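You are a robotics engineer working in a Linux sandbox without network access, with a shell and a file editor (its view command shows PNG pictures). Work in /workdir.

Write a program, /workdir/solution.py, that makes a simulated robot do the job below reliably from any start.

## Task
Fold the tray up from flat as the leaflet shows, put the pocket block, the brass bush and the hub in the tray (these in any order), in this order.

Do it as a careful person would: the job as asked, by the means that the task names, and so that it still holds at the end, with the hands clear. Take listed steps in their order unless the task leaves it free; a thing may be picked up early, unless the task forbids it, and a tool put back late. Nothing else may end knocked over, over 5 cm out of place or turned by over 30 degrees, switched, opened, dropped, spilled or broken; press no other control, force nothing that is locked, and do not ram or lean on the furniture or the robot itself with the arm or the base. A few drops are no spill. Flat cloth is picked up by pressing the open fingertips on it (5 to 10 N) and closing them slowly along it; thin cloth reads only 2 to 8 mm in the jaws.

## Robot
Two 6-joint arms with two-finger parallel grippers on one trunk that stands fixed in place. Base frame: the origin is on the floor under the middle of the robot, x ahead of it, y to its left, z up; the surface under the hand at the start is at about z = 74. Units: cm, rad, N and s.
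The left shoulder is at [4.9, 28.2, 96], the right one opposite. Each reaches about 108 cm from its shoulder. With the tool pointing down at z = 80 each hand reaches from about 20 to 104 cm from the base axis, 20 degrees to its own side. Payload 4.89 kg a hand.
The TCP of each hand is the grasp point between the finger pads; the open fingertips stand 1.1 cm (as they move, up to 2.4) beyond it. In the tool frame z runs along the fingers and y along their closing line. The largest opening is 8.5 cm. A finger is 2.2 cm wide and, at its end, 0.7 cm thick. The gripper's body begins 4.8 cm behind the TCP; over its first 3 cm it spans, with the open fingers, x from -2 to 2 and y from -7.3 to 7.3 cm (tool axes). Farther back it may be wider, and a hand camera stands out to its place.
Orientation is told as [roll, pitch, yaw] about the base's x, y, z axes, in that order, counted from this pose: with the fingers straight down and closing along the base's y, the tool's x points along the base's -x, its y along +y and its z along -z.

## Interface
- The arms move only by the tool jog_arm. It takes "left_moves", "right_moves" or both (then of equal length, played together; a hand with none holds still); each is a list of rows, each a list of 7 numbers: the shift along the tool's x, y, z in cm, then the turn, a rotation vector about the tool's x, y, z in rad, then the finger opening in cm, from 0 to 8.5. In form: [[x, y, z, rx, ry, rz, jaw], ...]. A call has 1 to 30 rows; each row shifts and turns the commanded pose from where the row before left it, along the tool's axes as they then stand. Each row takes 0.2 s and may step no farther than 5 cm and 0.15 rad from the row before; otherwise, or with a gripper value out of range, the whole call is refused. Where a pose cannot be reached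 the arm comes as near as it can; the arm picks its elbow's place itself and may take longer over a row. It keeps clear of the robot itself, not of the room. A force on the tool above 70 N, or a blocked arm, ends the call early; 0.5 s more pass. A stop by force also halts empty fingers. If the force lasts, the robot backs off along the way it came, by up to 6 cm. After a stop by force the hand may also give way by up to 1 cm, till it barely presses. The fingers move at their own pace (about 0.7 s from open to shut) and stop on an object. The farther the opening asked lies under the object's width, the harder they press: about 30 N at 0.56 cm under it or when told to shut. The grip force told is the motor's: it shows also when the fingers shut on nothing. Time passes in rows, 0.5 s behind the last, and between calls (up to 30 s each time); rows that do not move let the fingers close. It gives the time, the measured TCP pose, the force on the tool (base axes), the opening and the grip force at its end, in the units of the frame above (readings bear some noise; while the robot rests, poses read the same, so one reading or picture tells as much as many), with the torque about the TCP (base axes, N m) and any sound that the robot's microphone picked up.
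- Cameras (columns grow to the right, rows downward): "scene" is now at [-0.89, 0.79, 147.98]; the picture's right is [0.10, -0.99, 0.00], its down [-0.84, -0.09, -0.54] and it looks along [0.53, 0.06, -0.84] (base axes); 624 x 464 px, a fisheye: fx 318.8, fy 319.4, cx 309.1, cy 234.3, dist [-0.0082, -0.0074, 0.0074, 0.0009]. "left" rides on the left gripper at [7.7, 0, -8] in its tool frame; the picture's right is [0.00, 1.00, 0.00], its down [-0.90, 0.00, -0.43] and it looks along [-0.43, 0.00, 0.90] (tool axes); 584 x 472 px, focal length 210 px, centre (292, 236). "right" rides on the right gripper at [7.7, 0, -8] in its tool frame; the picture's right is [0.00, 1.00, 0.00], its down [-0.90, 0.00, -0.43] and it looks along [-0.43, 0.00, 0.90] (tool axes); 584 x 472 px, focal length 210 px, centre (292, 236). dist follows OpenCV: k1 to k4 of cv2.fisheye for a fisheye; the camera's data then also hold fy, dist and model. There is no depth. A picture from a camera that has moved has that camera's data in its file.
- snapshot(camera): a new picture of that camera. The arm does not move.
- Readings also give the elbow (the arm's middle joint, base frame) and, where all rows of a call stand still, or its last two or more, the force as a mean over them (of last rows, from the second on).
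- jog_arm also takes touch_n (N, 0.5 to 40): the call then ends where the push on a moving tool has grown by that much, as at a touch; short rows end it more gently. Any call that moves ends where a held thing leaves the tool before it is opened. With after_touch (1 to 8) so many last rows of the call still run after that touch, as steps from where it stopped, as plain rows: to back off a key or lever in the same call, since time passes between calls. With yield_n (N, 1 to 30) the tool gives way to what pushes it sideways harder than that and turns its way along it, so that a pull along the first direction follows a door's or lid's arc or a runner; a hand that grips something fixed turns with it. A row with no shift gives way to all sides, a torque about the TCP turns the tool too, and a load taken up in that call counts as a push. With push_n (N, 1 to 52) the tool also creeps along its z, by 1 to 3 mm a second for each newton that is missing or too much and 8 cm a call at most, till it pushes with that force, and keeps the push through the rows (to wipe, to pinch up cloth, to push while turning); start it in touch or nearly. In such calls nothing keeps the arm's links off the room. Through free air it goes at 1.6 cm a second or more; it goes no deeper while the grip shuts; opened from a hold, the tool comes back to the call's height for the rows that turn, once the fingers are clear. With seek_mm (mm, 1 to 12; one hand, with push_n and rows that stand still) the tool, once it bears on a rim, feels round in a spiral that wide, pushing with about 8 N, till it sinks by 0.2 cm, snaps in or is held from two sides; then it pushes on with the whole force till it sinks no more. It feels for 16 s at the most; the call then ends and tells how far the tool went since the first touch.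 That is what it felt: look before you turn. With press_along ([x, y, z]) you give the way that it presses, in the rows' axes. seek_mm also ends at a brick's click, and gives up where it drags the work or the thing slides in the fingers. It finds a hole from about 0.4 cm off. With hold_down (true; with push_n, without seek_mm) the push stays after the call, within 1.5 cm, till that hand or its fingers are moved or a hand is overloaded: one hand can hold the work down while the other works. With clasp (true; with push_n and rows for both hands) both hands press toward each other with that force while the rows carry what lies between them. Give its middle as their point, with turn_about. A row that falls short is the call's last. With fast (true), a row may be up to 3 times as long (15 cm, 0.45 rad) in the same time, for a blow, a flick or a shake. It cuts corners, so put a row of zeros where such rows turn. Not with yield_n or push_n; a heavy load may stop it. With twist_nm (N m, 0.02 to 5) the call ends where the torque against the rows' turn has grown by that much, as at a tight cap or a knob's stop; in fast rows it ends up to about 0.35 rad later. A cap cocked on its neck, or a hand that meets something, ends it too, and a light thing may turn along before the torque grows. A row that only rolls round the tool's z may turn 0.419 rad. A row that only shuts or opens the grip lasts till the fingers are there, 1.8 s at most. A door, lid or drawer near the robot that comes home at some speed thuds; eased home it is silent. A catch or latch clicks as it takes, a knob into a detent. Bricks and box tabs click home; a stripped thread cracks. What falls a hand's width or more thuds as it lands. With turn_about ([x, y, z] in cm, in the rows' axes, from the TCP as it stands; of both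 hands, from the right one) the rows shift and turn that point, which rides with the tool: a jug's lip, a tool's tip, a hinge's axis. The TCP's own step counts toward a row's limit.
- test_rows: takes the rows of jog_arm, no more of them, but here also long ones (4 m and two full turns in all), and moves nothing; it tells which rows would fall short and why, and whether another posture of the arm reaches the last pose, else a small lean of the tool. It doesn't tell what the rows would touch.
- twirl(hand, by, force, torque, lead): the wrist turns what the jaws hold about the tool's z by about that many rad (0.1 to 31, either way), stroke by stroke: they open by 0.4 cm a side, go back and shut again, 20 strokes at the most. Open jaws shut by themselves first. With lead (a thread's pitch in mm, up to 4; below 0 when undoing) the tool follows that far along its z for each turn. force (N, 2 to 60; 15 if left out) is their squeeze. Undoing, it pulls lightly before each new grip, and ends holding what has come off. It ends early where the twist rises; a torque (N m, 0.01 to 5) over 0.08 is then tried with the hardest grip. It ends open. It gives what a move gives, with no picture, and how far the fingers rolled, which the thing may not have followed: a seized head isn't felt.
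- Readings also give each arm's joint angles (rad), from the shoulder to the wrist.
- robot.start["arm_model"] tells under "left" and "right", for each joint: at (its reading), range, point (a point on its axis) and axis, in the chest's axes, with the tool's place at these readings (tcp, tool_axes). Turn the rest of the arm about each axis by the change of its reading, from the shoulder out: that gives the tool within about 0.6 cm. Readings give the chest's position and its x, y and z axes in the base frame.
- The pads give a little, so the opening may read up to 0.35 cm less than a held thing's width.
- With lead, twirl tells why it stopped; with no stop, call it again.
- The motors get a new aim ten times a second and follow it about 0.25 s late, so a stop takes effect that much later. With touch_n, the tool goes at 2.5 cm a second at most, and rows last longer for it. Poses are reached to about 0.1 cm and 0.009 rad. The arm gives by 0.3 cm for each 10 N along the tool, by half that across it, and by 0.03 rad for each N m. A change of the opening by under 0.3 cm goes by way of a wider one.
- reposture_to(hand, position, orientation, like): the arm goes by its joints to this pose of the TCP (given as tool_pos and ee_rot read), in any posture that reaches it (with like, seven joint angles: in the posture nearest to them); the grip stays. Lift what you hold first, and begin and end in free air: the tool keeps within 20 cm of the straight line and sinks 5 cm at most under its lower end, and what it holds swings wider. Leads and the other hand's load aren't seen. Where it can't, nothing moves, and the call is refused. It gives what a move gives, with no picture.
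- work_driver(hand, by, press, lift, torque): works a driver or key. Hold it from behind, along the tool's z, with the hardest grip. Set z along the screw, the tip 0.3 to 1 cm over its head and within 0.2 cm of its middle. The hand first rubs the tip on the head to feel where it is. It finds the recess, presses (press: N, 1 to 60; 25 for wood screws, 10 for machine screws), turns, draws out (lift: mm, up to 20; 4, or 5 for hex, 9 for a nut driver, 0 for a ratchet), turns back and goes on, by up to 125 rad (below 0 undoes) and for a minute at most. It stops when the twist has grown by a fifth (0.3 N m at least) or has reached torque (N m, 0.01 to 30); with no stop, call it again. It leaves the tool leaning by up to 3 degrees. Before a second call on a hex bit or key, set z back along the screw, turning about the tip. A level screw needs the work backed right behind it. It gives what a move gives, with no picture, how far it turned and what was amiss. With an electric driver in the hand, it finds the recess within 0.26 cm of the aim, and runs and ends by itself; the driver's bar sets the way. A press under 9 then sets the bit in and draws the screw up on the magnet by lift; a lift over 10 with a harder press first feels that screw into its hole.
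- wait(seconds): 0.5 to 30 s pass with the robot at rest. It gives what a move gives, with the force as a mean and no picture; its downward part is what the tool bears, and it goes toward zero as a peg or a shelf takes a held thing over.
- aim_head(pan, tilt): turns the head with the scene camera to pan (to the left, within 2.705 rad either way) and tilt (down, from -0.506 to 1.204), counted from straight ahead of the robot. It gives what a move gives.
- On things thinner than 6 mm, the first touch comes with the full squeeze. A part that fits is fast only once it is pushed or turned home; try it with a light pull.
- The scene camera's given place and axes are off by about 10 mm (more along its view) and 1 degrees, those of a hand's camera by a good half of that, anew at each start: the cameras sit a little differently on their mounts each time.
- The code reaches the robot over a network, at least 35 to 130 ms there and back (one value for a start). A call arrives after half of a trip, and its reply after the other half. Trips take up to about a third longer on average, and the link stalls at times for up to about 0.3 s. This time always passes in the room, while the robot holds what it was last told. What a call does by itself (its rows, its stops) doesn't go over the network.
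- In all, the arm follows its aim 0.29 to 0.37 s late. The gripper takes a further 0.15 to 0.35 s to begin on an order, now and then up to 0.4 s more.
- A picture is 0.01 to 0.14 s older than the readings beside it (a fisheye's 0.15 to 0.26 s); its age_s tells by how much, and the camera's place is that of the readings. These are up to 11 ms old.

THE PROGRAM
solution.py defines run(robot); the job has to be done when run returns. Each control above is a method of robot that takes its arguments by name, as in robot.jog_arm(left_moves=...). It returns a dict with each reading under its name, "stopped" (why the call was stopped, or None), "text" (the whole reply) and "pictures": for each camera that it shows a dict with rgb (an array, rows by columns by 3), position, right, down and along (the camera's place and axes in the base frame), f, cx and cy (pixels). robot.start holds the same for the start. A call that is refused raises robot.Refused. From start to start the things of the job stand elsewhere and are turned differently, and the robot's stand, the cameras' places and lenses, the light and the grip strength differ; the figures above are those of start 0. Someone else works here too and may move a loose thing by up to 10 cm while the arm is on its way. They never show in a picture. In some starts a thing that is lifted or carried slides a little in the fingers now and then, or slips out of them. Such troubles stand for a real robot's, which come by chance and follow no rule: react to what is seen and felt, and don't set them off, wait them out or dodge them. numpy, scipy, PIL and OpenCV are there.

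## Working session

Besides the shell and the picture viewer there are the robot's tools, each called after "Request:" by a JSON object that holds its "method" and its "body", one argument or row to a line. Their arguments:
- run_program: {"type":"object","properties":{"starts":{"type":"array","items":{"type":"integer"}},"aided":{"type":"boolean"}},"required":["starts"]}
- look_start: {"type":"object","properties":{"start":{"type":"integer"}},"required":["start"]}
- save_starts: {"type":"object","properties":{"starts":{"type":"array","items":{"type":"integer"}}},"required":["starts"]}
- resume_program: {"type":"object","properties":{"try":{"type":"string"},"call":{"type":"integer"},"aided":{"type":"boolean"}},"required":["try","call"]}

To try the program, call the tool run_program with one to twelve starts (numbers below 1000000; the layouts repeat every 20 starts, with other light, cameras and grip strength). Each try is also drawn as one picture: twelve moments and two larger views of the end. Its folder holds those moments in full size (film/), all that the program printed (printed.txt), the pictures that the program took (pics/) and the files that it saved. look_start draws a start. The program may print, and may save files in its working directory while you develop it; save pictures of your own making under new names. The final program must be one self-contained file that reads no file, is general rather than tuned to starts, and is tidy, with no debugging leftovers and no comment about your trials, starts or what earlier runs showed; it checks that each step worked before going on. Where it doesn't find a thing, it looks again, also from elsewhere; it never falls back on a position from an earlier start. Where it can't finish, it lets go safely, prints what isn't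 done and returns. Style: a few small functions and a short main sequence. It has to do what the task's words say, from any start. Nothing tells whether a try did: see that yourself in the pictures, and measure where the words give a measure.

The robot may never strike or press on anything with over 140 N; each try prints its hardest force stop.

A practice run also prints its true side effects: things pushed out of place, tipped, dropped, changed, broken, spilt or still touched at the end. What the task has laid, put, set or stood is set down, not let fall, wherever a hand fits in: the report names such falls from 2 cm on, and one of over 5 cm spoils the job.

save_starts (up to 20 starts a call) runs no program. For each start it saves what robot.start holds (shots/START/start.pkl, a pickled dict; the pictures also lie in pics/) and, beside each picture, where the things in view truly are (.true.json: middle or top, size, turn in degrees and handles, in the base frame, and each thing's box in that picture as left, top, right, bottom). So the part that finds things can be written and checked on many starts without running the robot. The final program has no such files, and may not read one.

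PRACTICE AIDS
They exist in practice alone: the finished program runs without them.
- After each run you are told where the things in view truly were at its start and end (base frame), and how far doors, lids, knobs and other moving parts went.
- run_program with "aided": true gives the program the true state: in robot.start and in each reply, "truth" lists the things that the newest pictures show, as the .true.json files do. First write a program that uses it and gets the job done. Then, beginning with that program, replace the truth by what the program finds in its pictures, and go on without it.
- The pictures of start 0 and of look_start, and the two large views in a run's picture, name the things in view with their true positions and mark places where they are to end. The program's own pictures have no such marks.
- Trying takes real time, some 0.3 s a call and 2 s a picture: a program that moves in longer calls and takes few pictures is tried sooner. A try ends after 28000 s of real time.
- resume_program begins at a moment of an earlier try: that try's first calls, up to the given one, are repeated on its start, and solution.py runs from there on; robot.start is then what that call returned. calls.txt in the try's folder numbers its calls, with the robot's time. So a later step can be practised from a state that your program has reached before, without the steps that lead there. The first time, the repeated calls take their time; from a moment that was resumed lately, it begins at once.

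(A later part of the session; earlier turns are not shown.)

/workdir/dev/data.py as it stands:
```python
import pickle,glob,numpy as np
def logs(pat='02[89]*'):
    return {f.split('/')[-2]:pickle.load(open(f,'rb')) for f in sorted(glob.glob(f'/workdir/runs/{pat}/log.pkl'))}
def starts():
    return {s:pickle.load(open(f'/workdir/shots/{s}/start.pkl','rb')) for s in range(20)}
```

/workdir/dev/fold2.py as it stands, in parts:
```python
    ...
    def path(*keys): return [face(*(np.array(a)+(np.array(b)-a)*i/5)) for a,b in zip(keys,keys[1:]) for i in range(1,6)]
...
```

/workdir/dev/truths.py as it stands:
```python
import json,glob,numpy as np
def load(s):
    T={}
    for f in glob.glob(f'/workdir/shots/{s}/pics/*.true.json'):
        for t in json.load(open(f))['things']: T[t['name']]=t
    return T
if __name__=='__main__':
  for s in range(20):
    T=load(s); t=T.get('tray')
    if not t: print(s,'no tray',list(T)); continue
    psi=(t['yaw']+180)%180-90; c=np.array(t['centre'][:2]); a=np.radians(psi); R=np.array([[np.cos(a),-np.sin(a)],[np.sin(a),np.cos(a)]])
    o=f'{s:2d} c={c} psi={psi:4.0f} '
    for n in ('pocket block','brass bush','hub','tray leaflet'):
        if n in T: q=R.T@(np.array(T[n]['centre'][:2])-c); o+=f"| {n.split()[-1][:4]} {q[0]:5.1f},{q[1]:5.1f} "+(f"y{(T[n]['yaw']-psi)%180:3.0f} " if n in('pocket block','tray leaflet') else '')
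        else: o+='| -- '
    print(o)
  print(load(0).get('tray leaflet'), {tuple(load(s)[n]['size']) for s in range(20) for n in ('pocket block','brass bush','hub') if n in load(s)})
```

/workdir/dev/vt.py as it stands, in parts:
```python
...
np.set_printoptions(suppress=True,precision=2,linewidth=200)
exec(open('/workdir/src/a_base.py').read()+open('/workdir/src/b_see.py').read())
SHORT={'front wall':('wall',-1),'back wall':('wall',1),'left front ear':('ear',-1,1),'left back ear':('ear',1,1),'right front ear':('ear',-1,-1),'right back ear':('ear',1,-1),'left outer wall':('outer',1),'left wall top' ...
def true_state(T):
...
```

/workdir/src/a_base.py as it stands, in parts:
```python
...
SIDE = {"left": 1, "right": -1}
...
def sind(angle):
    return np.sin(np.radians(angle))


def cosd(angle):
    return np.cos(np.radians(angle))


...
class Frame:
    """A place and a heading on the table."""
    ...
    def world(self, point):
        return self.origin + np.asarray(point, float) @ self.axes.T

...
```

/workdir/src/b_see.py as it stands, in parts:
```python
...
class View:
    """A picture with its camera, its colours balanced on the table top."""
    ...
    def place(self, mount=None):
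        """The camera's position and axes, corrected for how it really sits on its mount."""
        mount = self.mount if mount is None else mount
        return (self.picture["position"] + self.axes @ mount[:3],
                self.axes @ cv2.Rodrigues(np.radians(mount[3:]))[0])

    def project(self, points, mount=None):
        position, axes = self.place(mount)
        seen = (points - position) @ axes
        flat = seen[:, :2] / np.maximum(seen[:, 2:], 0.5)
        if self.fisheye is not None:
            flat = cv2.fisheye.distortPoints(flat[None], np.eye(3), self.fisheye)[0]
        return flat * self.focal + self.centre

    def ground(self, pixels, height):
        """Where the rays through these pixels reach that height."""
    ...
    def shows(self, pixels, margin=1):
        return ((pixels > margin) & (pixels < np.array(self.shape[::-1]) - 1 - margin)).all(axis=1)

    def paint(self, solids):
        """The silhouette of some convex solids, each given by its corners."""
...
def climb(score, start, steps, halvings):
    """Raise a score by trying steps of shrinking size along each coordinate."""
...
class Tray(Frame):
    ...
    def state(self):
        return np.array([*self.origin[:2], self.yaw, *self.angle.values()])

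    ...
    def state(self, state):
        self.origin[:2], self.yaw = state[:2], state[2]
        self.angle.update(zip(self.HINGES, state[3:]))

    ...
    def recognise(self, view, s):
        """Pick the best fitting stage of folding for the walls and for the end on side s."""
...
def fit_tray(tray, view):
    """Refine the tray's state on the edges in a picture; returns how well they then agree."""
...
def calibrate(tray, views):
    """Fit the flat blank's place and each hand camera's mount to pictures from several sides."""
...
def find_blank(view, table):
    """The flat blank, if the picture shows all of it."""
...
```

```bash
cd /workdir; cat > dev/v2.py <<'E'
exec(open('/workdir/dev/vt.py').read())
def ab(k): return k[0][0]+''.join('+' if x>0 else '-' for x in k[1:])
ims=[]
for run,log in logs(sys.argv[1] if len(sys.argv)>1 else '02[89]*').items():
    v=View(log[0]['pic'],74); tr=find_blank(v,74); print(run)
    m=calibrate(tr,[(e['cam'],View(e['pic'],74)) for e in log if e['tag'] in ('v1','v2')])
    for e in log:
        if e['tag'] in ('scene','v1','v2','v3','end'): continue
        t0=time.time(); v=View(e['pic'],74,m[e['cam']]); s=SIDE[e['cam']]
        tr.recognise(v,s); q=fit_tray(tr,v); T=true_state(e['truth'])
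        d=tr.state-T.state
        bad=' '.join(f"{ab(k)} {tr.angle[k]:.0f}/{T.angle[k]:.0f}" for k in tr.HINGES if abs(tr.angle[k]-T.angle[k])>6 and (k[0]=='wall' or k[-1]==s))
        print(f"  {e['tag']:8s}{e['cam'][0]} q{q:.2f}",d[:3],bad,f'{time.time()-t0:.1f}s')
E
python dev/v2.py '029*[^8]' 
```

```text
029_start8
  held    r q0.95 [-0.08  0.01 -0.05]  0.4s
  wall    r q0.96 [-0.12  0.01 -0.03]  0.4s
  held    l q0.97 [ 0.   -0.06 -0.04]  0.4s
  wall    l q0.96 [-0.02 -0.07 -0.12]  0.4s
  held    l q0.97 [-0.01 -0.07 -0.06]  0.4s
  ears    l q0.99 [-0.11  0.03 -0.09]  0.4s
  held    r q0.96 [-0.08  0.01 -0.08]  0.4s
  ears    r q0.97 [-0.06 -0.02 -0.08]  0.4s
  held    l q0.97 [-0.09  0.   -0.07]  0.4s
```

```bash
cd /workdir; python dev/v2.py '028_start0'; python dev/v2.py '029_start1[0234]';  python dev/v2.py '029_start7'
```

```text
028_start0
  held    l q0.94 [ 0.06 -0.01 -0.03]  0.4s
  wall    l q0.95 [ 0.09 -0.03  0.04]  0.4s
  held    r q0.96 [ 0.11 -0.03 -0.  ]  0.4s
  wall    r q0.95 [ 0.07 -0.06  0.  ]  0.4s
  held    l q0.96 [0.12 0.   0.02]  0.4s
  ears    l q0.96 [ 0.12  0.08 -0.02]  0.4s
  held    r q0.96 [ 0.07 -0.07 -0.03]  0.5s
  ears    r q0.97 [ 0.07 -0.11 -0.02]  0.3s
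  held    l q0.96 [ 0.08  0.06 -0.03]  0.4s
  stood   l q0.93 [ 0.1  -0.    0.03]  0.4s
  steady  l q0.93 [ 0.09  0.04 -0.03]  0.4s
  creased l q0.94 [0.1  0.   0.05] e++ 0/88 0.5s
  tucked  l q0.99 [ 0.11 -0.02 -0.05] t+ 90/80 i+ 90/99 0.5s
  seated  l q1.00 [ 0.09  0.01 -0.11]  0.4s
  held    r q0.97 [ 0.12 -0.12 -0.08]  0.4s
  stood   r q0.91 [ 0.04 -0.18  0.06] e+- 1/88 0.6s
  creased r q0.96 [ 0.06 -0.1   0.04] e+- 1/88 0.4s
  tucked  r q1.00 [ 0.05 -0.14 -0.03] t- 90/79 i- 90/100 0.4s
  seated  r q0.99 [ 0.06 -0.11 -0.01]  0.4s
029_start10
  held    r q0.96 [-0.12  0.03  0.01]  0.3s
  wall    r q0.96 [-0.08  0.05  0.12]  0.4s
  held    l q0.96 [-0.   -0.02  0.08]  0.4s
  wall    l q0.96 [-0.06  0.01  0.03]  0.4s
  held    l q0.97 [0.01 0.   0.1 ]  0.3s
  ears    l q0.97 [-0.02  0.02  0.03]  0.4s
  held    r q0.96 [-0.06  0.04  0.09]  0.3s
  ears    r q0.98 [-0.05  0.01  0.08]  0.3s
  held    l q0.98 [-0.05  0.03  0.06]  0.4s
  stood   l q0.93 [-0.03  0.02  0.07]  0.3s
  steady  l q0.93 [-0.04  0.02 -0.01]  0.4s
  creased l q0.95 [-0.06 -0.05 -0.01] e++ 0/91 0.4s
  tucked  l q1.00 [-0.09 -0.13  0.07] t+ 90/80 i+ 90/99 0.3s
  seated  l q0.97 [-0.14 -0.14  0.3 ]  0.3s
  held    r q0.98 [-0.04 -0.04  0.07]  0.3s
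  stood   r q0.92 [ 0.01 -0.09 -0.03] e+- 0/90 0.4s
  creased r q0.95 [-0.05  0.04 -0.01] e+- 0/90 0.3s
  tucked  r q1.00 [-0.07  0.11  0.1 ] t- 90/81 i- 90/98 0.3s
  seated  r q0.99 [-0.02 -0.01 -0.  ]  0.3s
029_start12
  held    l q0.95 [ 0.07 -0.01  0.2 ]  0.3s
  wall    l q0.96 [ 0.12 -0.03  0.3 ]  0.3s
  held    r q0.95 [ 0.07 -0.01  0.19]  0.3s
  wall    r q0.96 [0.09 0.06 0.28]  0.3s
  held    l q0.97 [ 0.1  -0.02  0.35]  0.2s
  ears    l q0.98 [0.14 0.01 0.34]  0.2s
  held    r q0.96 [0.13 0.02 0.2 ]  0.3s
  ears    r q0.97 [ 0.1  -0.07  0.17]  0.3s
  held    l q0.98 [0.14 0.   0.26]  0.3s
  stood   l q0.93 [ 0.1  -0.02  0.3 ]  0.3s
  steady  l q0.93 [0.16 0.02 0.3 ]  0.4s
  creased l q0.95 [ 0.07 -0.02  0.31] e++ 0/90 0.3s
  tucked  l q1.00 [ 0.11 -0.05  0.25] t+ 90/70 i+ 90/108 0.3s
  seated  l q0.99 [ 0.07 -0.02  0.33] t+ 90/70 i+ 90/107 0.2s
  held    r q0.97 [ 0.08 -0.02  0.09]  0.2s
029_start13
  held    l q0.94 [ 0.02 -0.04 -0.22]  0.3s
  wall    l q0.96 [ 0.02 -0.01 -0.1 ]  0.3s
  held    r q0.94 [ 0.06 -0.06 -0.13]  0.3s
  wall    r q0.95 [-0.01 -0.04 -0.13]  0.3s
  held    l q0.97 [ 0.03 -0.06 -0.01]  0.3s
029_start14
  held    l q0.95 [-0.14 -0.04 -0.21]  0.4s
  wall    l q0.96 [-0.1   0.03 -0.1 ]  0.4s
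  held    r q0.97 [-0.03  0.06 -0.21]  0.4s
  wall    r q0.98 [ 0.    0.06 -0.13]  0.4s
  held    l q0.97 [-0.04 -0.02 -0.01]  0.4s
  ears    l q0.97 [-0.08 -0.03 -0.12]  0.4s
  held    r q0.99 [-0.06 -0.01 -0.19]  0.3s
  ears    r q0.98 [-0.02  0.04 -0.18]  0.3s
  held    l q0.97 [-0.03  0.04 -0.14]  0.3s
  stood   l q0.95 [-0.02 -0.   -0.09]  0.3s
  steady  l q0.93 [ 0.02  0.05 -0.17]  0.3s
  creased l q0.96 [-0.08  0.   -0.17] e++ 0/90 0.3s
  tucked  l q0.99 [-0.03 -0.02 -0.2 ] t+ 90/78 i+ 90/101 0.3s
  seated  l q1.00 [-0.05 -0.   -0.25]  0.3s
  held    r q0.97 [ 0.    0.01 -0.21]  0.3s
029_start7
  held    l q0.94 [-0.04 -0.   -0.2 ]  0.3s
  wall    l q0.96 [ 0.02  0.01 -0.12]  0.2s
  held    r q0.96 [-0.07  0.03 -0.3 ]  0.4s
  wall    r q0.97 [-0.1  -0.   -0.24]  0.3s
  held    l q0.97 [ 0.01 -0.   -0.13]  0.3s
  ears    l q0.97 [ 0.03  0.07 -0.19]  0.3s
  held    r q0.98 [-0.04 -0.01 -0.32]  0.4s
  ears    r q0.97 [-0.04  0.02 -0.32]  0.3s
  held    l q0.97 [ 0.02  0.01 -0.21]  0.3s
  stood   l q0.95 [ 0.02  0.03 -0.19]  0.3s
  steady  l q0.94 [ 0.02  0.03 -0.26]  0.3s
  creased l q0.96 [-0.04 -0.1  -0.25] e++ 0/91 0.4s
  tucked  l q1.00 [-0.02  0.03 -0.21] t+ 90/78 i+ 90/101 0.3s
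  seated  l q1.00 [-0.04 -0.05 -0.2 ]  0.3s
  held    r q0.98 [-0.08 -0.08 -0.31]  0.3s
```

View /workdir/start0/pics/000_scene.png

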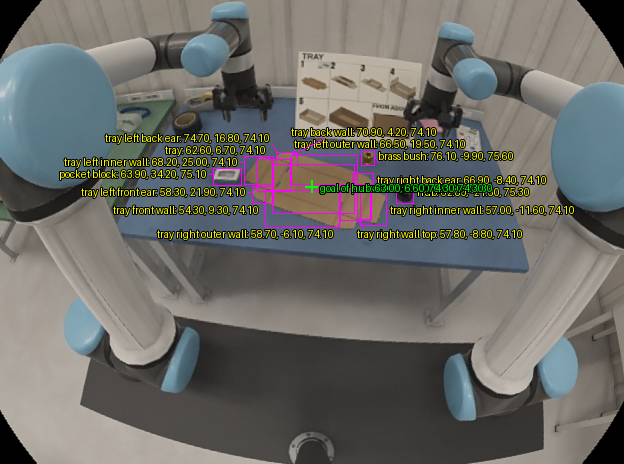

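```bash
cd /workdir; python dev/truths.py; ls mine | head -50; python - <<'E'
import sys; sys.path.insert(0,'dev')
from truths import load
T=load(0)
for k,v in T.items():
    if not k.startswith('tray ') or 'leaf' in k: print(k,{a:b for a,b in v.items() if a!='name'})
E
```

```text
 0 c=[62.6  6.7] psi= -17 | bloc  -6.8, 26.7 y107 | bush  17.8,-11.9 | hub   8.4,-26.7 | -- 
 1 c=[54.4 12.5] psi= -25 | bloc  -3.5, 32.0 y 71 | bush  11.4,-42.8 | hub  29.3,-19.3 | -- 
 2 c=[58.9  5.1] psi= -25 | bloc -14.3, 33.0 y 61 | bush  22.9,-30.5 | hub  19.9,-21.9 | -- 
 3 c=[61.4 -7.9] psi= -23 | bloc  -1.3, 32.6 y 65 | bush   4.6,-24.7 | hub   8.0,-32.1 | -- 
 4 c=[58.2 -3.7] psi=   2 | bloc   1.0, 33.4 y 86 | bush -17.2,-24.9 | hub  -5.4,-28.5 | -- 
 5 c=[66.  -9.9] psi= -33 | bloc   1.1, 30.3 y134 | bush  13.7,-28.7 | hub  16.9,-18.0 | -- 
 6 c=[50.4  0. ] psi=   3 | bloc   1.9, 51.3 y133 | bush   9.8,-29.7 | hub  29.3,-23.4 | -- 
 7 c=[42.3  0.5] psi= -22 | bloc  -3.6, 29.1 y 25 | bush  21.1,-39.4 | hub  29.3,-26.6 | leaf  26.2,  4.5 y102 
 8 c=[52.4 10.8] psi=  42 | bloc  19.0, 20.8 y  3 | bush -20.0,-35.7 | hub -17.8,-24.6 | leaf  25.1,-18.7 y 52 
 9 c=[59.4 -4.3] psi= -26 | bloc -22.9, 18.9 y117 | bush  17.7,-34.9 | hub   7.3,-28.9 | -- 
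10 c=[69.3  9.2] psi=  31 | bloc  19.8, 15.1 y  4 | bush -30.0,-40.2 | hub -25.6,-14.5 | -- 
11 c=[48.  -2.9] psi=  15 | bloc  25.0, 26.7 y 13 | bush  15.7,-21.6 | hub   9.7,-28.4 | leaf  32.5,-18.4 y 77 
12 c=[51.5  8.2] psi= -38 | bloc -20.3, 24.6 y139 | bush  39.9,-18.2 | hub  30.0,-29.3 | leaf  20.2, 22.1 y123 
13 c=[ 63.9 -27.5] psi= -26 | bloc -18.3, 47.1 y120 | bush  17.1,-23.7 | hub  19.2, -3.0 | -- 
14 c=[57.1  0.2] psi= -46 | bloc -21.8, 25.6 y 53 | bush  24.9,-21.9 | hub  19.0,-13.2 | leaf  20.2, 28.2 y145 
15 c=[50.4 -5.1] psi= -17 | bloc -15.7, 37.1 y163 | bush   8.5,-32.7 | hub  -7.0,-23.8 | leaf  31.1,  9.4 y113 
16 c=[62.9 -1.8] psi=  -2 | bloc  -1.2, 35.6 y 68 | bush   5.6,-23.5 | hub  -8.6,-31.0 | -- 
17 c=[64.4  2.4] psi=   6 | bloc  10.1, 26.4 y 49 | bush  -1.3,-29.6 | hub  19.5,-36.4 | -- 
18 c=[ 64.5 -14.9] psi= -12 | bloc  -7.8, 34.3 y 79 | bush -13.7,-15.6 | hub   0.3,-27.0 | -- 
19 c=[56.   0.9] psi= -26 | bloc  -6.3, 35.0 y 38 | bush  -0.3,-25.8 | hub  31.5,-28.8 | -- 
None {(5.4, 5.4, 2.6), (8.0, 4.8, 2.2), (3.8, 3.8, 3.2)}
a.png
all_scene.png
m.png
s0.png
tray {'centre': [62.6, 6.7, 74.1], 'size': [21.6, 12.3, 0.3], 'yaw': -107.0, 'tilt': 0, 'foot_top_z': [74.0, 74.3], 'box': [104, 126, 257, 243]}
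pocket block {'centre': [63.9, 34.2, 75.1], 'size': [8.0, 4.8, 2.2], 'yaw': -90.0, 'tilt': 0, 'foot_top_z': [74.0, 76.2], 'box': [329, 184, 387, 218]}
brass bush {'centre': [76.1, -9.9, 75.6], 'size': [3.8, 3.8, 3.2], 'yaw': 118.0, 'tilt': 0, 'foot_top_z': [74.0, 77.2], 'box': [86, 255, 120, 281]}
hub {'centre': [62.8, -21.3, 75.3], 'size': [5.4, 5.4, 2.6], 'yaw': 105.0, 'tilt': 0, 'foot_top_z': [74.0, 76.6], 'box': [0, 176, 25, 211]}
```

```bash
cd /workdir; cat > dev/p0.py <<'E'
exec(open('/workdir/dev/vt.py').read())
from truths import load
S=starts(); rows=[]
for name in ('pocket block','brass bush','hub'):
  for cams in (('left','right'),('scene',)):
    ims=[]
    for s,st in S.items():
        T=load(s); im=np.zeros((72,72,3),np.uint8)
        for cam in cams:
            v=View(st['pictures'][cam],74); px=v.project(np.array([T[name]['centre']]))
            if v.shows(px,10)[0]:
                r=36 if cam!='scene' else 24
                c=cv2.getRectSubPix(np.clip(v.rgb,0,255).astype(np.uint8),(2*r,2*r),tuple(map(float,px[0]))); im=cv2.resize(c,(72,72),interpolation=cv2.INTER_CUBIC)
        ims.append(im)
    rows.append(np.hstack(ims))
cv2.imwrite('mine/m.png',np.vstack(rows)[...,::-1])
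E
python dev/p0.py
```

```text
(no output)
```

View /workdir/mine/m.png

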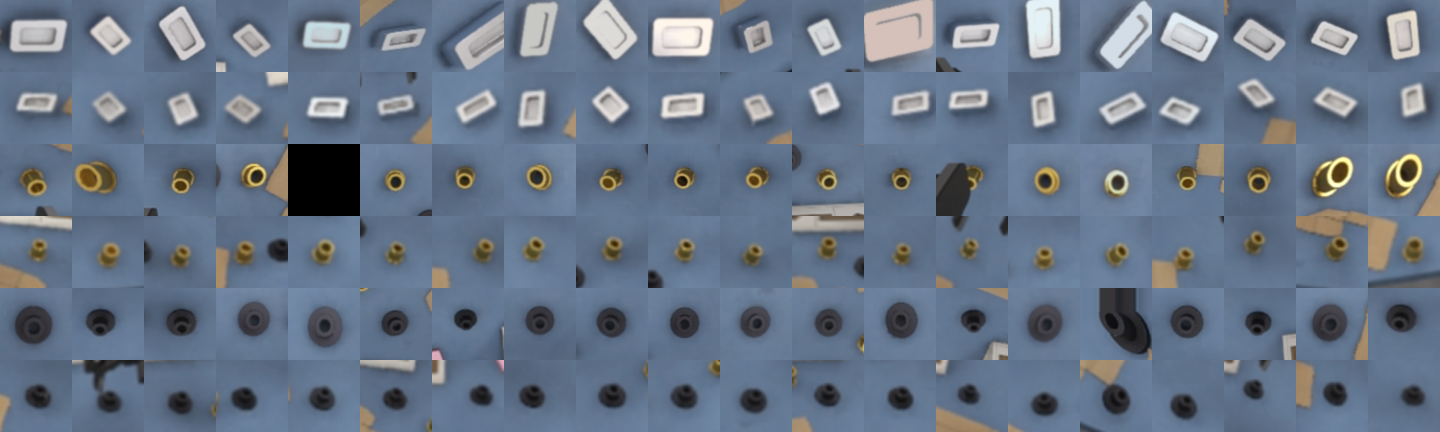

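```bash
cd /workdir; python - <<'E'
import pickle,numpy as np
for s in (0,13):
    st=pickle.load(open(f'shots/{s}/start.pkl','rb'))
    print([k for k in st if k not in('pictures','arm_model','text')])
    print(st['chest position'],st['left_tool_pos'],st['left_ee_rot'],st['right_tool_pos'],st['right_ee_rot'],st['head pan, tilt'])
m=st['arm_model']['left']
print(m if not isinstance(m,dict) else '\n'.join(f'{k}: {v}' for k,v in m.items()))
for s in range(20):
    st=pickle.load(open(f'shots/{s}/start.pkl','rb')); print(s,st['left_tool_pos'],st['right_tool_pos'],st['head pan, tilt'],st['chest position'])
E
cat runs/029_start7/trace.txt | tail -12; tail -5 runs/029_start7/calls.txt | cut -c1-300
```

```text
['stopped', 'time', 'left_tool_pos', 'left_ee_rot', 'left_ft_force', 'left_moment', 'left_width', 'left_gripper_force', 'left_joint angles', 'left_elbow', 'right_tool_pos', 'right_ee_rot', 'right_ft_force', 'right_moment', 'right_width', 'right_gripper_force', 'right_joint angles', 'right_elbow', 'chest position', 'chest axes', 'head pan, tilt']
[-0.01, 0.01, 96.0] [61.92, 23.97, 99.84] [0.0, 0.0, 0.0] [65.09, -22.67, 97.87] [0.0, 0.0, 0.0] [0.103, 1.004]
['stopped', 'time', 'left_tool_pos', 'left_ee_rot', 'left_ft_force', 'left_moment', 'left_width', 'left_gripper_force', 'left_joint angles', 'left_elbow', 'right_tool_pos', 'right_ee_rot', 'right_ft_force', 'right_moment', 'right_width', 'right_gripper_force', 'right_joint angles', 'right_elbow', 'chest position', 'chest axes', 'head pan, tilt']
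[-0.01, -0.01, 96.01] [56.03, -1.36, 102.54] [0.0, 0.0, 0.0] [49.85, -41.34, 100.55] [0.0, 0.0, 0.0] [0.003, 0.988]
at: [0.51051, 0.40003, 0.0, 1.38632, 1.78652, 1.5708, 0.51086]
range: [[-2.96706, 2.96706], [-1.65806, 1.95477], [0.0, 0.0], [0.03491, 2.86234], [-1.15192, 4.76475], [-2.96706, 2.96706], [-3.05433, 3.05433]]
point: [[6.0, 42.0, 0.0], [-0.74, 29.96, 0.0], [-0.74, 29.96, 0.0], [20.1, 33.3, 39.14], [53.51, 14.59, 30.76], [47.31, 3.51, 30.76], [56.03, -1.38, 20.76]]
axis: [[0.0, 0.0, -1.0], [0.4886, 0.8725, 0.0], [0.0, 0.0, 0.0], [0.4886, 0.8725, 0.0], [-0.4886, -0.8725, 0.0], [0.8725, -0.4886, 0.0], [0.0, 0.0001, 1.0]]
slides: [False, False, False, False, False, False, False]
tcp: [56.03, -1.38, 6.55]
tool_axes: [[-1.0, -0.0004, 0.0], [-0.0004, 1.0, -0.0001], [0.0, -0.0001, -1.0]]
0 [61.92, 23.97, 99.84] [65.09, -22.67, 97.87] [0.103, 1.004] [-0.01, 0.01, 96.0]
1 [54.51, 27.74, 107.87] [53.9, -15.35, 97.54] [-0.033, 0.899] [-0.01, 0.01, 96.0]
2 [61.7, 33.53, 104.27] [56.15, -24.04, 99.63] [0.11, 0.981] [0.02, 0.0, 96.01]
3 [54.34, 13.77, 107.74] [61.4, -42.81, 105.52] [-0.183, 0.99] [0.0, 0.0, 96.0]
4 [53.71, 16.02, 106.03] [66.15, -31.82, 105.82] [0.019, 0.885] [0.01, 0.0, 96.01]
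5 [64.48, 12.41, 98.72] [64.35, -43.88, 108.2] [-0.063, 0.988] [0.0, 0.0, 95.99]
6 [53.51, 16.7, 97.81] [55.66, -26.49, 105.38] [0.157, 0.869] [-0.01, -0.02, 96.02]
7 [55.56, 7.35, 105.98] [55.36, -35.59, 105.5] [-0.04, 0.962] [-0.0, 0.01, 96.01]
8 [60.0, 32.13, 104.59] [54.39, -13.66, 105.24] [-0.075, 0.986] [0.0, -0.01, 96.0]
9 [53.73, 15.94, 99.36] [56.28, -33.81, 107.62] [-0.11, 0.904] [0.0, -0.0, 96.0]
10 [69.34, 28.73, 101.25] [58.03, -23.9, 106.79] [0.166, 0.836] [0.01, -0.01, 96.01]
11 [52.6, 19.4, 107.0] [63.78, -28.75, 107.63] [-0.009, 0.909] [-0.02, 0.0, 95.99]
12 [64.93, 31.61, 98.51] [65.06, -31.11, 107.62] [-0.03, 0.894] [0.01, 0.01, 95.99]
13 [56.03, -1.36, 102.54] [49.85, -41.34, 100.55] [0.003, 0.988] [-0.01, -0.01, 96.01]
14 [68.12, 28.04, 103.75] [67.36, -28.2, 102.76] [-0.346, 0.66] [-0.0, 0.0, 95.99]
15 [59.95, 9.77, 107.46] [59.48, -41.47, 105.09] [0.403, 1.201] [0.0, 0.0, 96.0]
16 [66.7, 28.75, 101.86] [52.84, -28.86, 101.43] [0.031, 0.995] [-0.0, 0.01, 95.99]
17 [62.34, 23.77, 98.42] [64.15, -26.32, 100.83] [0.417, 0.771] [-0.02, 0.01, 96.0]
18 [55.68, 6.35, 105.13] [63.81, -45.09, 102.33] [0.19, 0.922] [0.01, 0.01, 95.99]
19 [62.83, 26.46, 104.02] [60.59, -32.05, 100.13] [-0.173, 0.923] [0.0, 0.0, 95.99]
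tuck-2.95 l cmd -0.00 7.87 2.80 | tip 0.02 7.85 2.91 | F -0 -2 0 | w 3.15
tuck-1.7 l cmd 0.00 9.61 0.66 | tip -0.02 9.75 0.60 | F 1 3 -0 | w 0.93
tuck-0.7 l cmd 0.00 10.09 0.70 | tip 0.08 10.04 0.73 | F -1 -3 -1 | w 0.96
shut l cmd 0.00 10.57 0.70 | tip 0.07 10.58 0.72 | F -0 -3 0 | w 0.96
home True
## tucked 42.0 0.7 -114.0 fw=87 bw=92 lbe=90 rfe=87 rbe=88 low=90 lwt=78 liw=101
seat l cmd -0.00 10.30 4.00 | tip 0.18 10.23 5.33 | F -7 -3 33 | w 0.01
['heard: click, click']
## seated 42.0 0.8 -114.0 bw=92 lfe=90 lbe=90 rfe=86 rbe=87 low=89 lwt=93 liw=86
STOP stopped in row 4 (left hand): the force on the tool passed its limit at 70 N (the readings are from after the stop); the commanded pose is now the measured one
NOTE 365.0 ['stops so far: 1, the hardest at 70 N']
TROUBLE stopped in row 4 (left hand): the force on the tool passed its limit at 70 N (the readings are from after the stop); the commanded pose is now the measured one
152 359.4 s jog_arm
153 360.7 s jog_arm
154 362.6 s jog_arm
155 363.8 s jog_arm
156 365.0 s jog_arm
```

```bash
cd /workdir; cat > src/b_parts.py <<'E'


def drum(radius, low, high):
    return np.array([[radius * cosd(a), radius * sind(a), z] for a in range(0, 360, 24) for z in (low, high)])


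class Part:
    """A loose part: what a camera sees of it, how it is held, and where it goes in the tray."""

    def __init__(self, name, solids, colour, half, width, grip, berth):
        self.name, self.solids, self.colour = name, solids, colour
        self.half, self.width, self.grip, self.berth = np.array(half), width, grip, berth
        self.height = max(solid[:, 2].max() for solid in solids)
        self.round = half[0] == half[1]
        self.place, self.stowed = None, False

    def silhouette(self, view, place):
        return view.paint([place.world(solid) for solid in self.solids])

    def candidates(self, view, floor):
        """Each blob of the part's colour and size, as (how well the part's shape fits, place)."""
        mask = cv2.morphologyEx(self.colour(view).astype(np.uint8), cv2.MORPH_CLOSE, np.ones((3, 3), np.uint8))
        found = []
        for rim in cv2.findContours(mask, cv2.RETR_EXTERNAL, cv2.CHAIN_APPROX_NONE)[0]:
            if len(rim) < 16 or not view.shows(rim[:, 0]).all():
                continue
            level = floor + np.vstack(self.solids)[:, 2].mean()
            shape = cv2.moments(view.ground(cv2.convexHull(rim), level)[:, :2].astype(np.float32))
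            if not 3 < shape["m00"] < 90:
                continue
            blob = cv2.fillConvexPoly(np.zeros_like(mask), cv2.convexHull(rim), 1)
            start = [shape["m10"] / shape["m00"], shape["m01"] / shape["m00"],
                     np.degrees(np.arctan2(2 * shape["mu11"], shape["mu20"] - shape["mu02"])) / 2]

            def overlap(state):
                model = self.silhouette(view, Frame([*state[:2], floor], state[2]))
                return cv2.countNonZero(model & blob) / cv2.countNonZero(model | blob)
            if overlap(start) > 0.4:
                (x, y, yaw), fit = climb(overlap, start, (0.4, 0.4, 0 if self.round else 4), 2)
                solid = cv2.contourArea(rim) / cv2.contourArea(cv2.convexHull(rim))
                found.append((fit * solid, Frame([x, y, floor], yaw)))
        return found


def loose_parts():
    block_top = np.array([[x, y, 2.2] for x in (-4, 4) for y in (-2.4, 2.4)])
    return [
        Part("pocket block", [block_top], lambda view: (view.light > 1.15) & (np.abs(view.warmth) < 0.25),
             half=(4.0, 2.4), width=4.8, grip=0.3, berth=(0, 4.3)),
        Part("hub", [drum(2.7, 0, 0.8), drum(1.45, 0, 2.6)],
             lambda view: (view.light < 0.8) & (np.abs(view.warmth) < 0.2) & (view.yellowness < 0.12),
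             half=(2.7, 2.7), width=2.9, grip=1.1, berth=(-2.3, -4.3)),
        Part("brass bush", [drum(1.9, 0, 0.3), drum(1.5, 0, 3.2)],
             lambda view: (view.yellowness > 0.22) | ((view.light > 1.7) & (view.yellowness > 0.03)),
             half=(1.9, 1.9), width=3.0, grip=0.8, berth=(3.0, -4.3))]
E
sed -i "s#open('/workdir/src/b_see.py').read())#open('/workdir/src/b_see.py').read()+open('/workdir/src/b_parts.py').read())#" dev/vt.py
cat > dev/p1.py <<'E'
exec(open('/workdir/dev/vt.py').read())
from truths import load
def rep(v,T,p):
    c=sorted(p.candidates(v,74),key=lambda x:-x[0]); t=np.array(T[p.name]['centre'][:2])
    good=[x for x in c if np.linalg.norm(x[1].origin[:2]-t)<5]; bad=[x for x in c if x not in good]
    vis=v.shows(v.project(np.array([T[p.name]['centre']])),15)[0]
    o=(f"{good[0][0]:.2f} d{np.linalg.norm(good[0][1].origin[:2]-t):.2f}"+('' if p.round else f" y{(good[0][1].yaw-T[p.name]['yaw']+90)%180-90:.0f}")) if good else ('MISS' if vis else '-')
    if bad and bad[0][0]>0.5: o+=f" X{bad[0][0]:.2f}@{bad[0][1].origin[0]:.0f},{bad[0][1].origin[1]:.0f}"
    return f'{o:30s}'
if __name__=='__main__':
  for cam in sys.argv[1:]:
    for s,st in starts().items():
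        t0=time.time(); T=load(s); v=View(st['pictures'][cam],74)
        print(f'{s:2d}',cam[0],'|'.join(rep(v,T,p) for p in loose_parts()),f'{time.time()-t0:.1f}')
E
python dev/p1.py scene left right
```

```text
 0 s 0.96 d0.71 y5 X0.64@99,-36    |0.71 d1.29 X0.52@109,62       |0.57 d1.41                     0.2
 1 s 0.93 d0.81 y-1 X0.57@96,-38   |MISS                          |0.59 d0.82                     0.1
 2 s 0.89 d1.45 y-1 X0.57@106,-58  |0.66 d0.54                    |0.55 d1.25                     0.1
 3 s 0.90 d2.01 y1 X0.65@99,-43    |0.52 d1.33                    |0.56 d1.60                     0.1
 4 s 0.94 d1.26 y2 X0.66@88,-40    |0.62 d0.15                    |0.62 d0.69                     0.2
 5 s 0.85 d0.06 y-0                |0.70 d0.51 X0.54@107,46       |0.59 d0.35 X0.55@159,-239      0.2
 6 s 0.84 d2.24 y1 X0.63@96,-35    |0.56 d4.00                    |0.60 d3.81                     0.2
 7 s 0.91 d1.52 y2 X0.63@89,-43    |0.72 d1.70                    |0.62 d1.27                     0.2
 8 s 0.95 d0.26 y0                 |0.63 d0.76                    |0.59 d0.89                     0.2
 9 s 0.89 d0.15 y-1 X0.66@94,-45   |0.65 d1.13                    |0.58 d1.12                     0.2
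10 s 0.86 d1.18 y-2 X0.78@101,-40  |0.55 d0.62                    |0.51 d0.72 X0.58@7,58          0.1
11 s 0.84 d2.23 y0                 |0.64 d0.97                    |0.60 d1.57                     0.1
12 s 0.89 d2.49 y-2 X0.66@92,-36   |0.62 d0.57                    |0.52 d0.61                     0.1
13 s 0.87 d1.77 y-1 X0.64@110,-50  |0.54 d1.57                    |0.55 d1.58                     0.2
14 s 0.89 d1.05 y-0 X0.61@96,-35   |0.59 d1.74                    |0.55 d1.16 X0.55@109,-141      0.3
15 s 0.90 d1.59 y-1 X0.72@24,113   |0.68 d0.35 X0.53@96,55        |0.58 d0.78                     0.2
16 s 0.85 d1.98 y2 X0.66@96,-34    |0.64 d1.73 X0.52@223,149      |0.58 d1.83                     0.1
17 s 0.89 d3.98 y-1 X0.63@113,90   |0.53 d3.13                    |0.58 d2.58                     0.1
18 s 0.92 d1.24 y2 X0.62@101,-47   |0.63 d2.15                    |0.61 d1.51                     0.2
19 s 0.88 d2.50 y0                 |0.65 d2.66                    |0.58 d2.11                     0.2
 0 l 0.93 d0.33 y0                 |-                             |0.73 d1.02                     0.1
 1 l 0.93 d0.36 y-1 X0.65@127,24   |0.67 d0.08                    |-                              0.1
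 2 l 0.93 d0.44 y-1                |-                             |-                              0.1
 3 l 0.93 d0.72 y1                 |-                             |0.77 d0.89                     0.1
 4 l 0.90 d0.38 y-1                |0.82 d0.30                    |-                              0.1
 5 l 0.92 d0.85 y-1                |-                             |-                              0.0
 6 l MISS X0.67@93,-30             |0.72 d1.22                    |-                              0.0
 7 l 0.92 d1.42 y1                 |0.75 d1.29                    |-                              0.1
 8 l 0.95 d0.91 y-0                |-                             |-                              0.1
 9 l 0.97 d0.47 y-1                |-                             |-                              0.1
10 l 0.92 d0.34 y-0 X0.70@129,27   |-                             |-                              0.1
11 l 0.92 d0.88 y1                 |0.70 d0.40                    |0.69 d0.36                     0.1
12 l 0.82 d0.39 y-1                |-                             |-                              0.0
13 l 0.92 d0.53 y0 X0.61@99,-66    |0.72 d0.41                    |-                              0.1
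14 l 0.93 d1.03 y1                 |-                             |-                              0.1
15 l 0.91 d1.55 y-1                |- X0.51@97,61                 |-                              0.2
16 l 0.94 d0.20 y-1                |-                             |-                              0.0
17 l 0.94 d0.39 y1                 |0.63 d0.64                    |-                              0.1
18 l 0.93 d0.21 y0 X0.65@98,-44    |0.77 d0.47                    |0.82 d0.36                     0.1
19 l 0.91 d0.46 y0                 |-                             |-                              0.1
 0 r - X0.63@91,-53                |0.88 d0.58                    |0.78 d0.53                     0.2
 1 r - X0.63@98,-37                |0.75 d1.63                    |0.86 d1.71                     0.1
 2 r - X0.67@94,-40                |0.83 d0.58                    |0.78 d0.53                     0.2
 3 r - X0.61@97,-45                |0.88 d0.74                    |0.88 d0.76                     0.1
 4 r - X0.60@90,-41                |0.91 d0.36                    |-                              0.1
 5 r 0.89 d0.79 y-1 X0.63@99,-51   |0.80 d0.36                    |0.84 d0.22                     0.1
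 6 r - X0.62@93,-31                |0.63 d1.00                    |0.78 d0.50                     0.1
 7 r - X0.63@89,-46                |0.82 d0.18                    |0.87 d0.29                     0.1
 8 r - X0.63@85,-47                |0.78 d0.38                    |0.77 d0.56                     0.1
 9 r - X0.64@93,-46                |0.82 d0.36                    |0.79 d0.16                     0.2
10 r 0.90 d0.93 y1 X0.64@102,-40   |0.83 d0.07                    |0.76 d0.33                     0.2
11 r - X0.67@93,-40                |0.79 d0.29                    |0.74 d0.30                     0.1
12 r - X0.60@95,-36                |0.92 d0.55                    |0.85 d0.22                     0.1
13 r - X0.62@108,-50               |0.73 d0.51                    |0.52 d0.27                     0.2
14 r - X0.64@98,-35                |0.85 d0.28                    |0.83 d0.40                     0.1
15 r - X0.64@89,-42                |-                             |0.78 d0.51                     0.1
16 r - X0.63@97,-36                |0.83 d0.33                    |0.78 d0.20                     0.2
17 r - X0.63@109,-41               |0.75 d0.57                    |0.88 d0.34                     0.1
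18 r - X0.62@99,-46                |0.91 d0.34                    |0.91 d0.39                     0.1
19 r - X0.60@98,-42                |0.80 d0.69                    |0.91 d0.45                     0.1
```

```bash
cd /workdir; cat > dev/p2.py <<'E'
exec(open('/workdir/dev/vt.py').read())
from truths import load
S=starts(); rows=[]
for p in loose_parts()[1:]:
  for cam in ('right','scene'):
    ims=[]; ms=[]
    for s in (0,1,3,6,8,13,14,15,17,18):
        T=load(s); v=View(S[s]['pictures'][cam],74); px=v.project(np.array([T[p.name]['centre']]))[0]
        r=24 if cam!='scene' else 16; k=144/(2*r)
        c=sorted([x for x in p.candidates(v,74) if np.linalg.norm(x[1].origin[:2]-T[p.name]['centre'][:2])<5],key=lambda x:-x[0])
        if c: px=v.project(c[0][1].world([[0,0,1.3]]))[0]
        px=np.round(px)+0.5
        def crop(a): return cv2.resize(cv2.getRectSubPix(np.clip(a,0,255).astype(np.uint8),(2*r,2*r),tuple(map(float,px))),(144,144),interpolation=cv2.INTER_NEAREST)
        im=crop(v.rgb); m=crop(np.dstack([p.colour(v)*255,(~v.table)*128,v.table*0]))
        if c:
            for so in p.solids:
                h=cv2.convexHull((((v.project(c[0][1].world(so))-px)*k+71.5)*16).astype(np.int32))
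                for i in (im,m): cv2.polylines(i,[h],True,(0,255,255),1,cv2.LINE_AA,4)
        ims.append(im); ms.append(m)
    rows+= [np.hstack(ims),np.hstack(ms)]
cv2.imwrite('mine/m.png',np.vstack(rows)[...,::-1])
E
python dev/p2.py
```

```text
(no output)
```

View /workdir/mine/m.png

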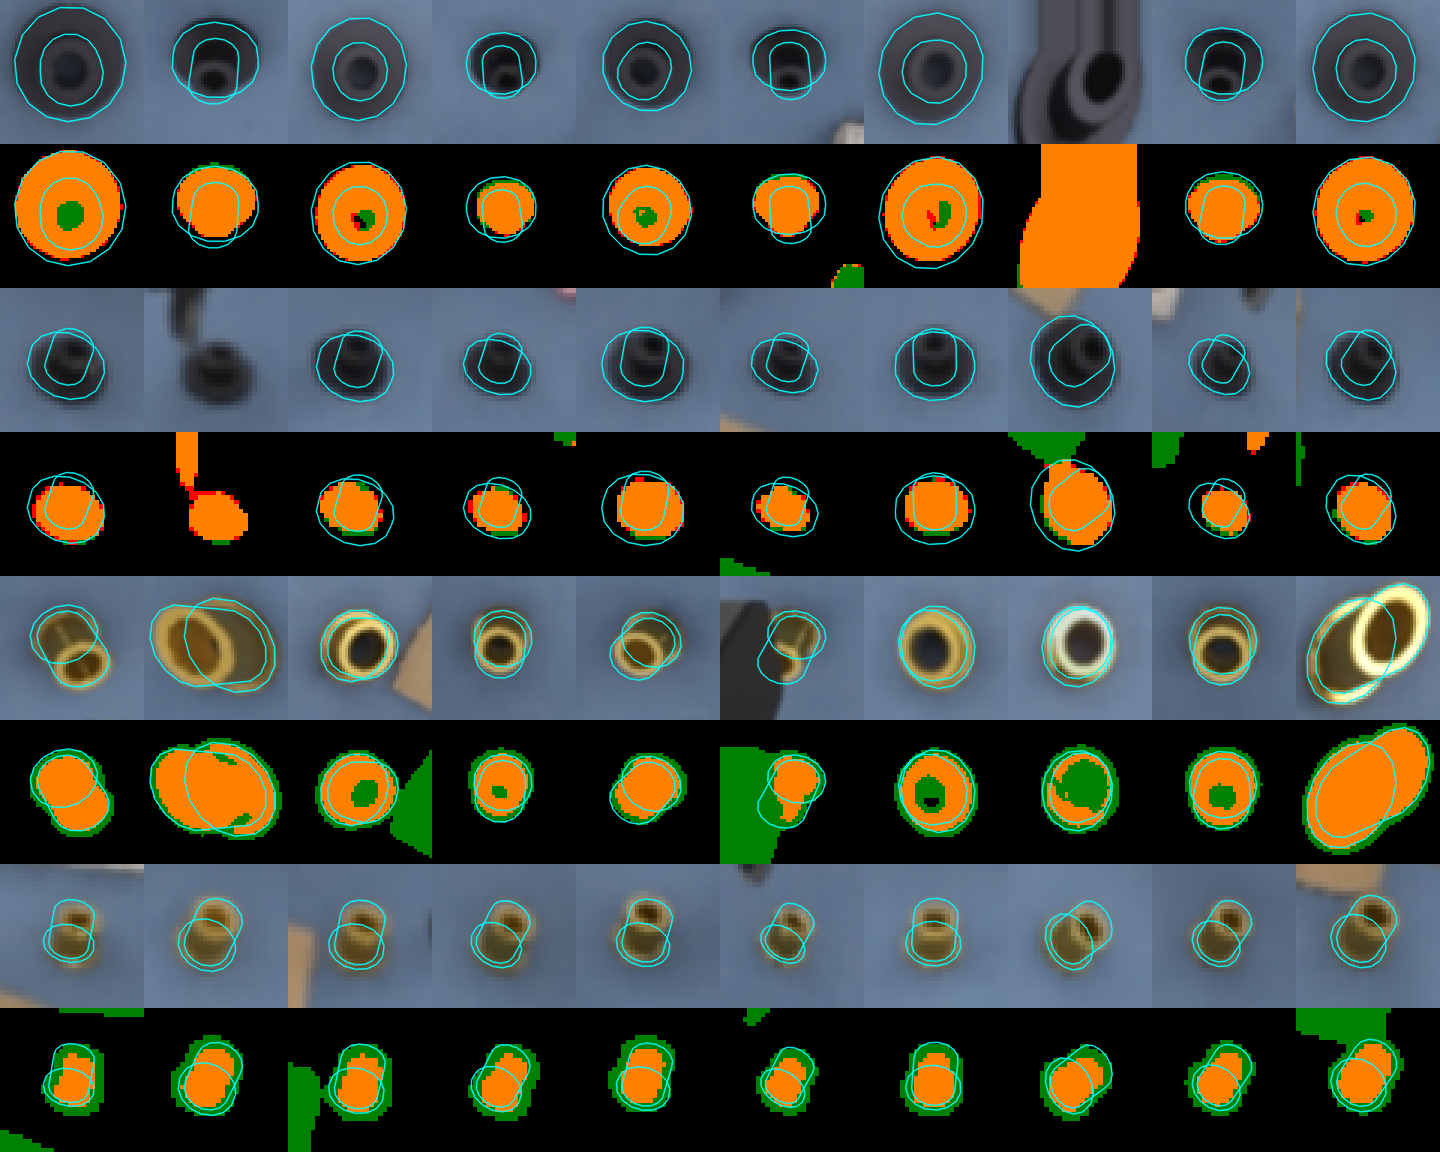

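```bash
cd /workdir; python - <<'E'
p='src/b_parts.py'; s=open(p).read()
s=s.replace("mask = cv2.morphologyEx(self.colour(view).astype(np.uint8), cv2.MORPH_CLOSE, np.ones((3, 3), np.uint8))","mask = cv2.dilate(self.colour(view).astype(np.uint8), np.ones((3, 3), np.uint8))")
s=s.replace("lambda view: (view.light < 0.8) & (np.abs(view.warmth) < 0.2) & (view.yellowness < 0.12)","lambda view: (view.light < np.where(view.warmth > -0.17, 0.75, 0.5)) & (view.warmth < 0.17)")
s=s.replace("(view.light > 1.15) & (np.abs(view.warmth) < 0.25)","(view.light > 1.25) & (np.abs(view.warmth) < 0.25)")
open(p,'w').write(s)
E
python dev/p1.py scene right; python dev/p1.py left | cut -c1-36
```

```text
 0 s 0.78 d0.64 y4 X0.63@99,-36    |0.90 d0.68 X0.70@195,117      |0.89 d1.10 X0.76@120,222       0.4
 1 s 0.80 d0.78 y-1 X0.74@96,-38   |MISS                          |0.86 d0.63 X0.54@241,241       0.3
 2 s 0.82 d1.58 y-6 X0.63@107,58   |0.88 d1.61 X0.62@212,165      |0.85 d1.11 X0.54@192,238       0.3
 3 s 0.80 d1.98 y-5 X0.55@99,-43   |0.92 d1.54 X0.51@106,55       |0.84 d1.50 X0.72@129,-0        0.4
 4 s 0.81 d1.33 y-0 X0.62@89,-40   |0.91 d0.29                    |0.84 d0.35                     0.3
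 5 s 0.73 d0.44 y-1 X0.76@97,75    |0.87 d0.49 X0.67@107,46       |0.87 d0.39 X0.51@101,72        0.4
 6 s 0.71 d2.65 y7 X0.58@91,96     |0.91 d3.82 X0.53@102,65       |0.87 d3.81                     0.4
 7 s 0.82 d1.43 y6 X0.61@112,8     |0.92 d1.50 X0.56@95,54        |0.87 d1.41 X0.61@104,126       0.3
 8 s 0.80 d0.29 y-3 X0.70@209,180  |0.93 d0.64                    |0.83 d0.80                     0.3
 9 s 0.81 d0.21 y-7 X0.62@199,119  |0.90 d0.45                    |0.86 d0.88                     0.2
10 s 0.76 d1.24 y-4 X0.73@102,-40  |0.94 d0.68 X0.78@199,118      |0.80 d0.87 X0.63@6,58          0.3
11 s 0.73 d2.26 y0 X0.74@87,84     |0.88 d0.62 X0.62@271,-124     |0.89 d1.50                     0.3
12 s 0.81 d2.61 y-3 X0.70@156,111  |0.94 d0.47 X0.76@167,113      |0.81 d0.78 X0.66@94,83         0.4
13 s 0.73 d1.72 y-7 X0.82@97,-6    |0.91 d1.23 X0.59@120,47       |0.87 d1.20                     0.4
14 s 0.79 d1.25 y2 X0.72@106,-139  |0.95 d1.67 X0.68@106,61       |0.81 d1.12 X0.69@94,18         0.4
15 s 0.82 d1.77 y-2 X0.69@127,6    |0.88 d0.46 X0.62@95,55        |0.85 d0.41                     0.3
16 s 0.75 d2.36 y-2 X0.73@88,89    |0.93 d2.21 X0.72@223,150      |0.86 d2.07 X0.61@99,90         0.3
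17 s 0.73 d3.96 y0 X0.76@38,126    |0.91 d2.55                    |0.84 d2.51 X0.53@110,89        0.3
18 s 0.78 d0.86 y-0 X0.71@67,191   |0.93 d1.81 X0.62@108,51       |0.87 d1.60 X0.62@136,-4        0.4
19 s 0.79 d2.58 y-5 X0.72@98,84    |0.94 d2.65 X0.60@20,-100      |0.84 d1.79 X0.58@230,183       0.3
 0 r - X0.60@90,-52                |0.93 d0.51                    |0.90 d0.60                     0.1
 1 r - X0.57@85,14                 |0.94 d1.38                    |0.91 d1.61                     0.2
 2 r - X0.66@120,-43               |0.91 d0.22                    |0.91 d0.48                     0.2
 3 r - X0.60@98,-46                |0.96 d0.75                    |0.89 d0.76                     0.1
 4 r - X0.58@90,-41                |0.96 d0.45                    |-                              0.1
 5 r 0.79 d0.50 y-6 X0.61@99,-51   |0.91 d0.22 X0.53@137,-22      |0.91 d0.33                     0.2
 6 r - X0.61@124,-50               |0.95 d0.95                    |0.93 d0.69                     0.2
 7 r - X0.60@89,-46                |0.93 d0.51                    |0.92 d0.42                     0.1
 8 r - X0.63@85,-47                |0.93 d0.19                    |0.92 d0.31                     0.1
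 9 r - X0.59@94,-46                |0.90 d0.19                    |0.91 d0.19                     0.2
10 r 0.85 d1.01 y1 X0.59@103,-40   |0.92 d0.27                    |0.90 d0.39                     0.2
11 r - X0.63@93,-40                |0.93 d0.10                    |0.93 d0.09                     0.1
12 r - X0.57@94,-36                |0.89 d0.43                    |0.87 d0.31                     0.3
13 r - X0.60@108,-50               |0.93 d0.52                    |0.71 d0.53                     0.1
14 r - X0.61@98,-35                |0.93 d0.23                    |0.94 d0.42                     0.2
15 r - X0.59@90,-42                |-                             |0.92 d0.54                     0.1
16 r - X0.59@97,-36                |0.94 d0.34                    |0.86 d0.24                     0.2
17 r - X0.57@109,-41               |0.91 d0.55                    |0.90 d0.28                     0.2
18 r - X0.57@99,-46                |0.93 d0.33                    |0.87 d0.38                     0.1
19 r - X0.58@98,-42                |0.92 d0.90                    |0.91 d0.44                     0.2
 0 l 0.90 d0.36 y0                 |
 1 l 0.83 d0.41 y-5 X0.73@96,95    |
 2 l 0.88 d0.59 y-2 X0.69@81,8     |
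 3 l 0.81 d0.45 y3 X0.62@90,78     |
 4 l 0.85 d0.43 y-3                |
 5 l 0.86 d0.82 y0                 |
 6 l MISS X0.61@93,-30             |
 7 l 0.89 d1.32 y1                 |
 8 l 0.88 d1.06 y1                 |
 9 l 0.93 d0.54 y0                 |
10 l 0.88 d0.41 y0                 |
11 l 0.87 d0.97 y-3 X0.51@84,79    |
12 l 0.91 d0.52 y0 X0.71@126,57    |
13 l 0.87 d0.64 y1 X0.69@45,-29    |
14 l 0.91 d1.03 y-2 X0.54@127,48   |
15 l 0.85 d1.52 y3                 |
16 l 0.89 d0.22 y1                 |
17 l 0.89 d0.41 y-2                |
18 l 0.86 d0.30 y1 X0.59@99,-44    |
19 l 0.84 d0.51 y-2                |
```

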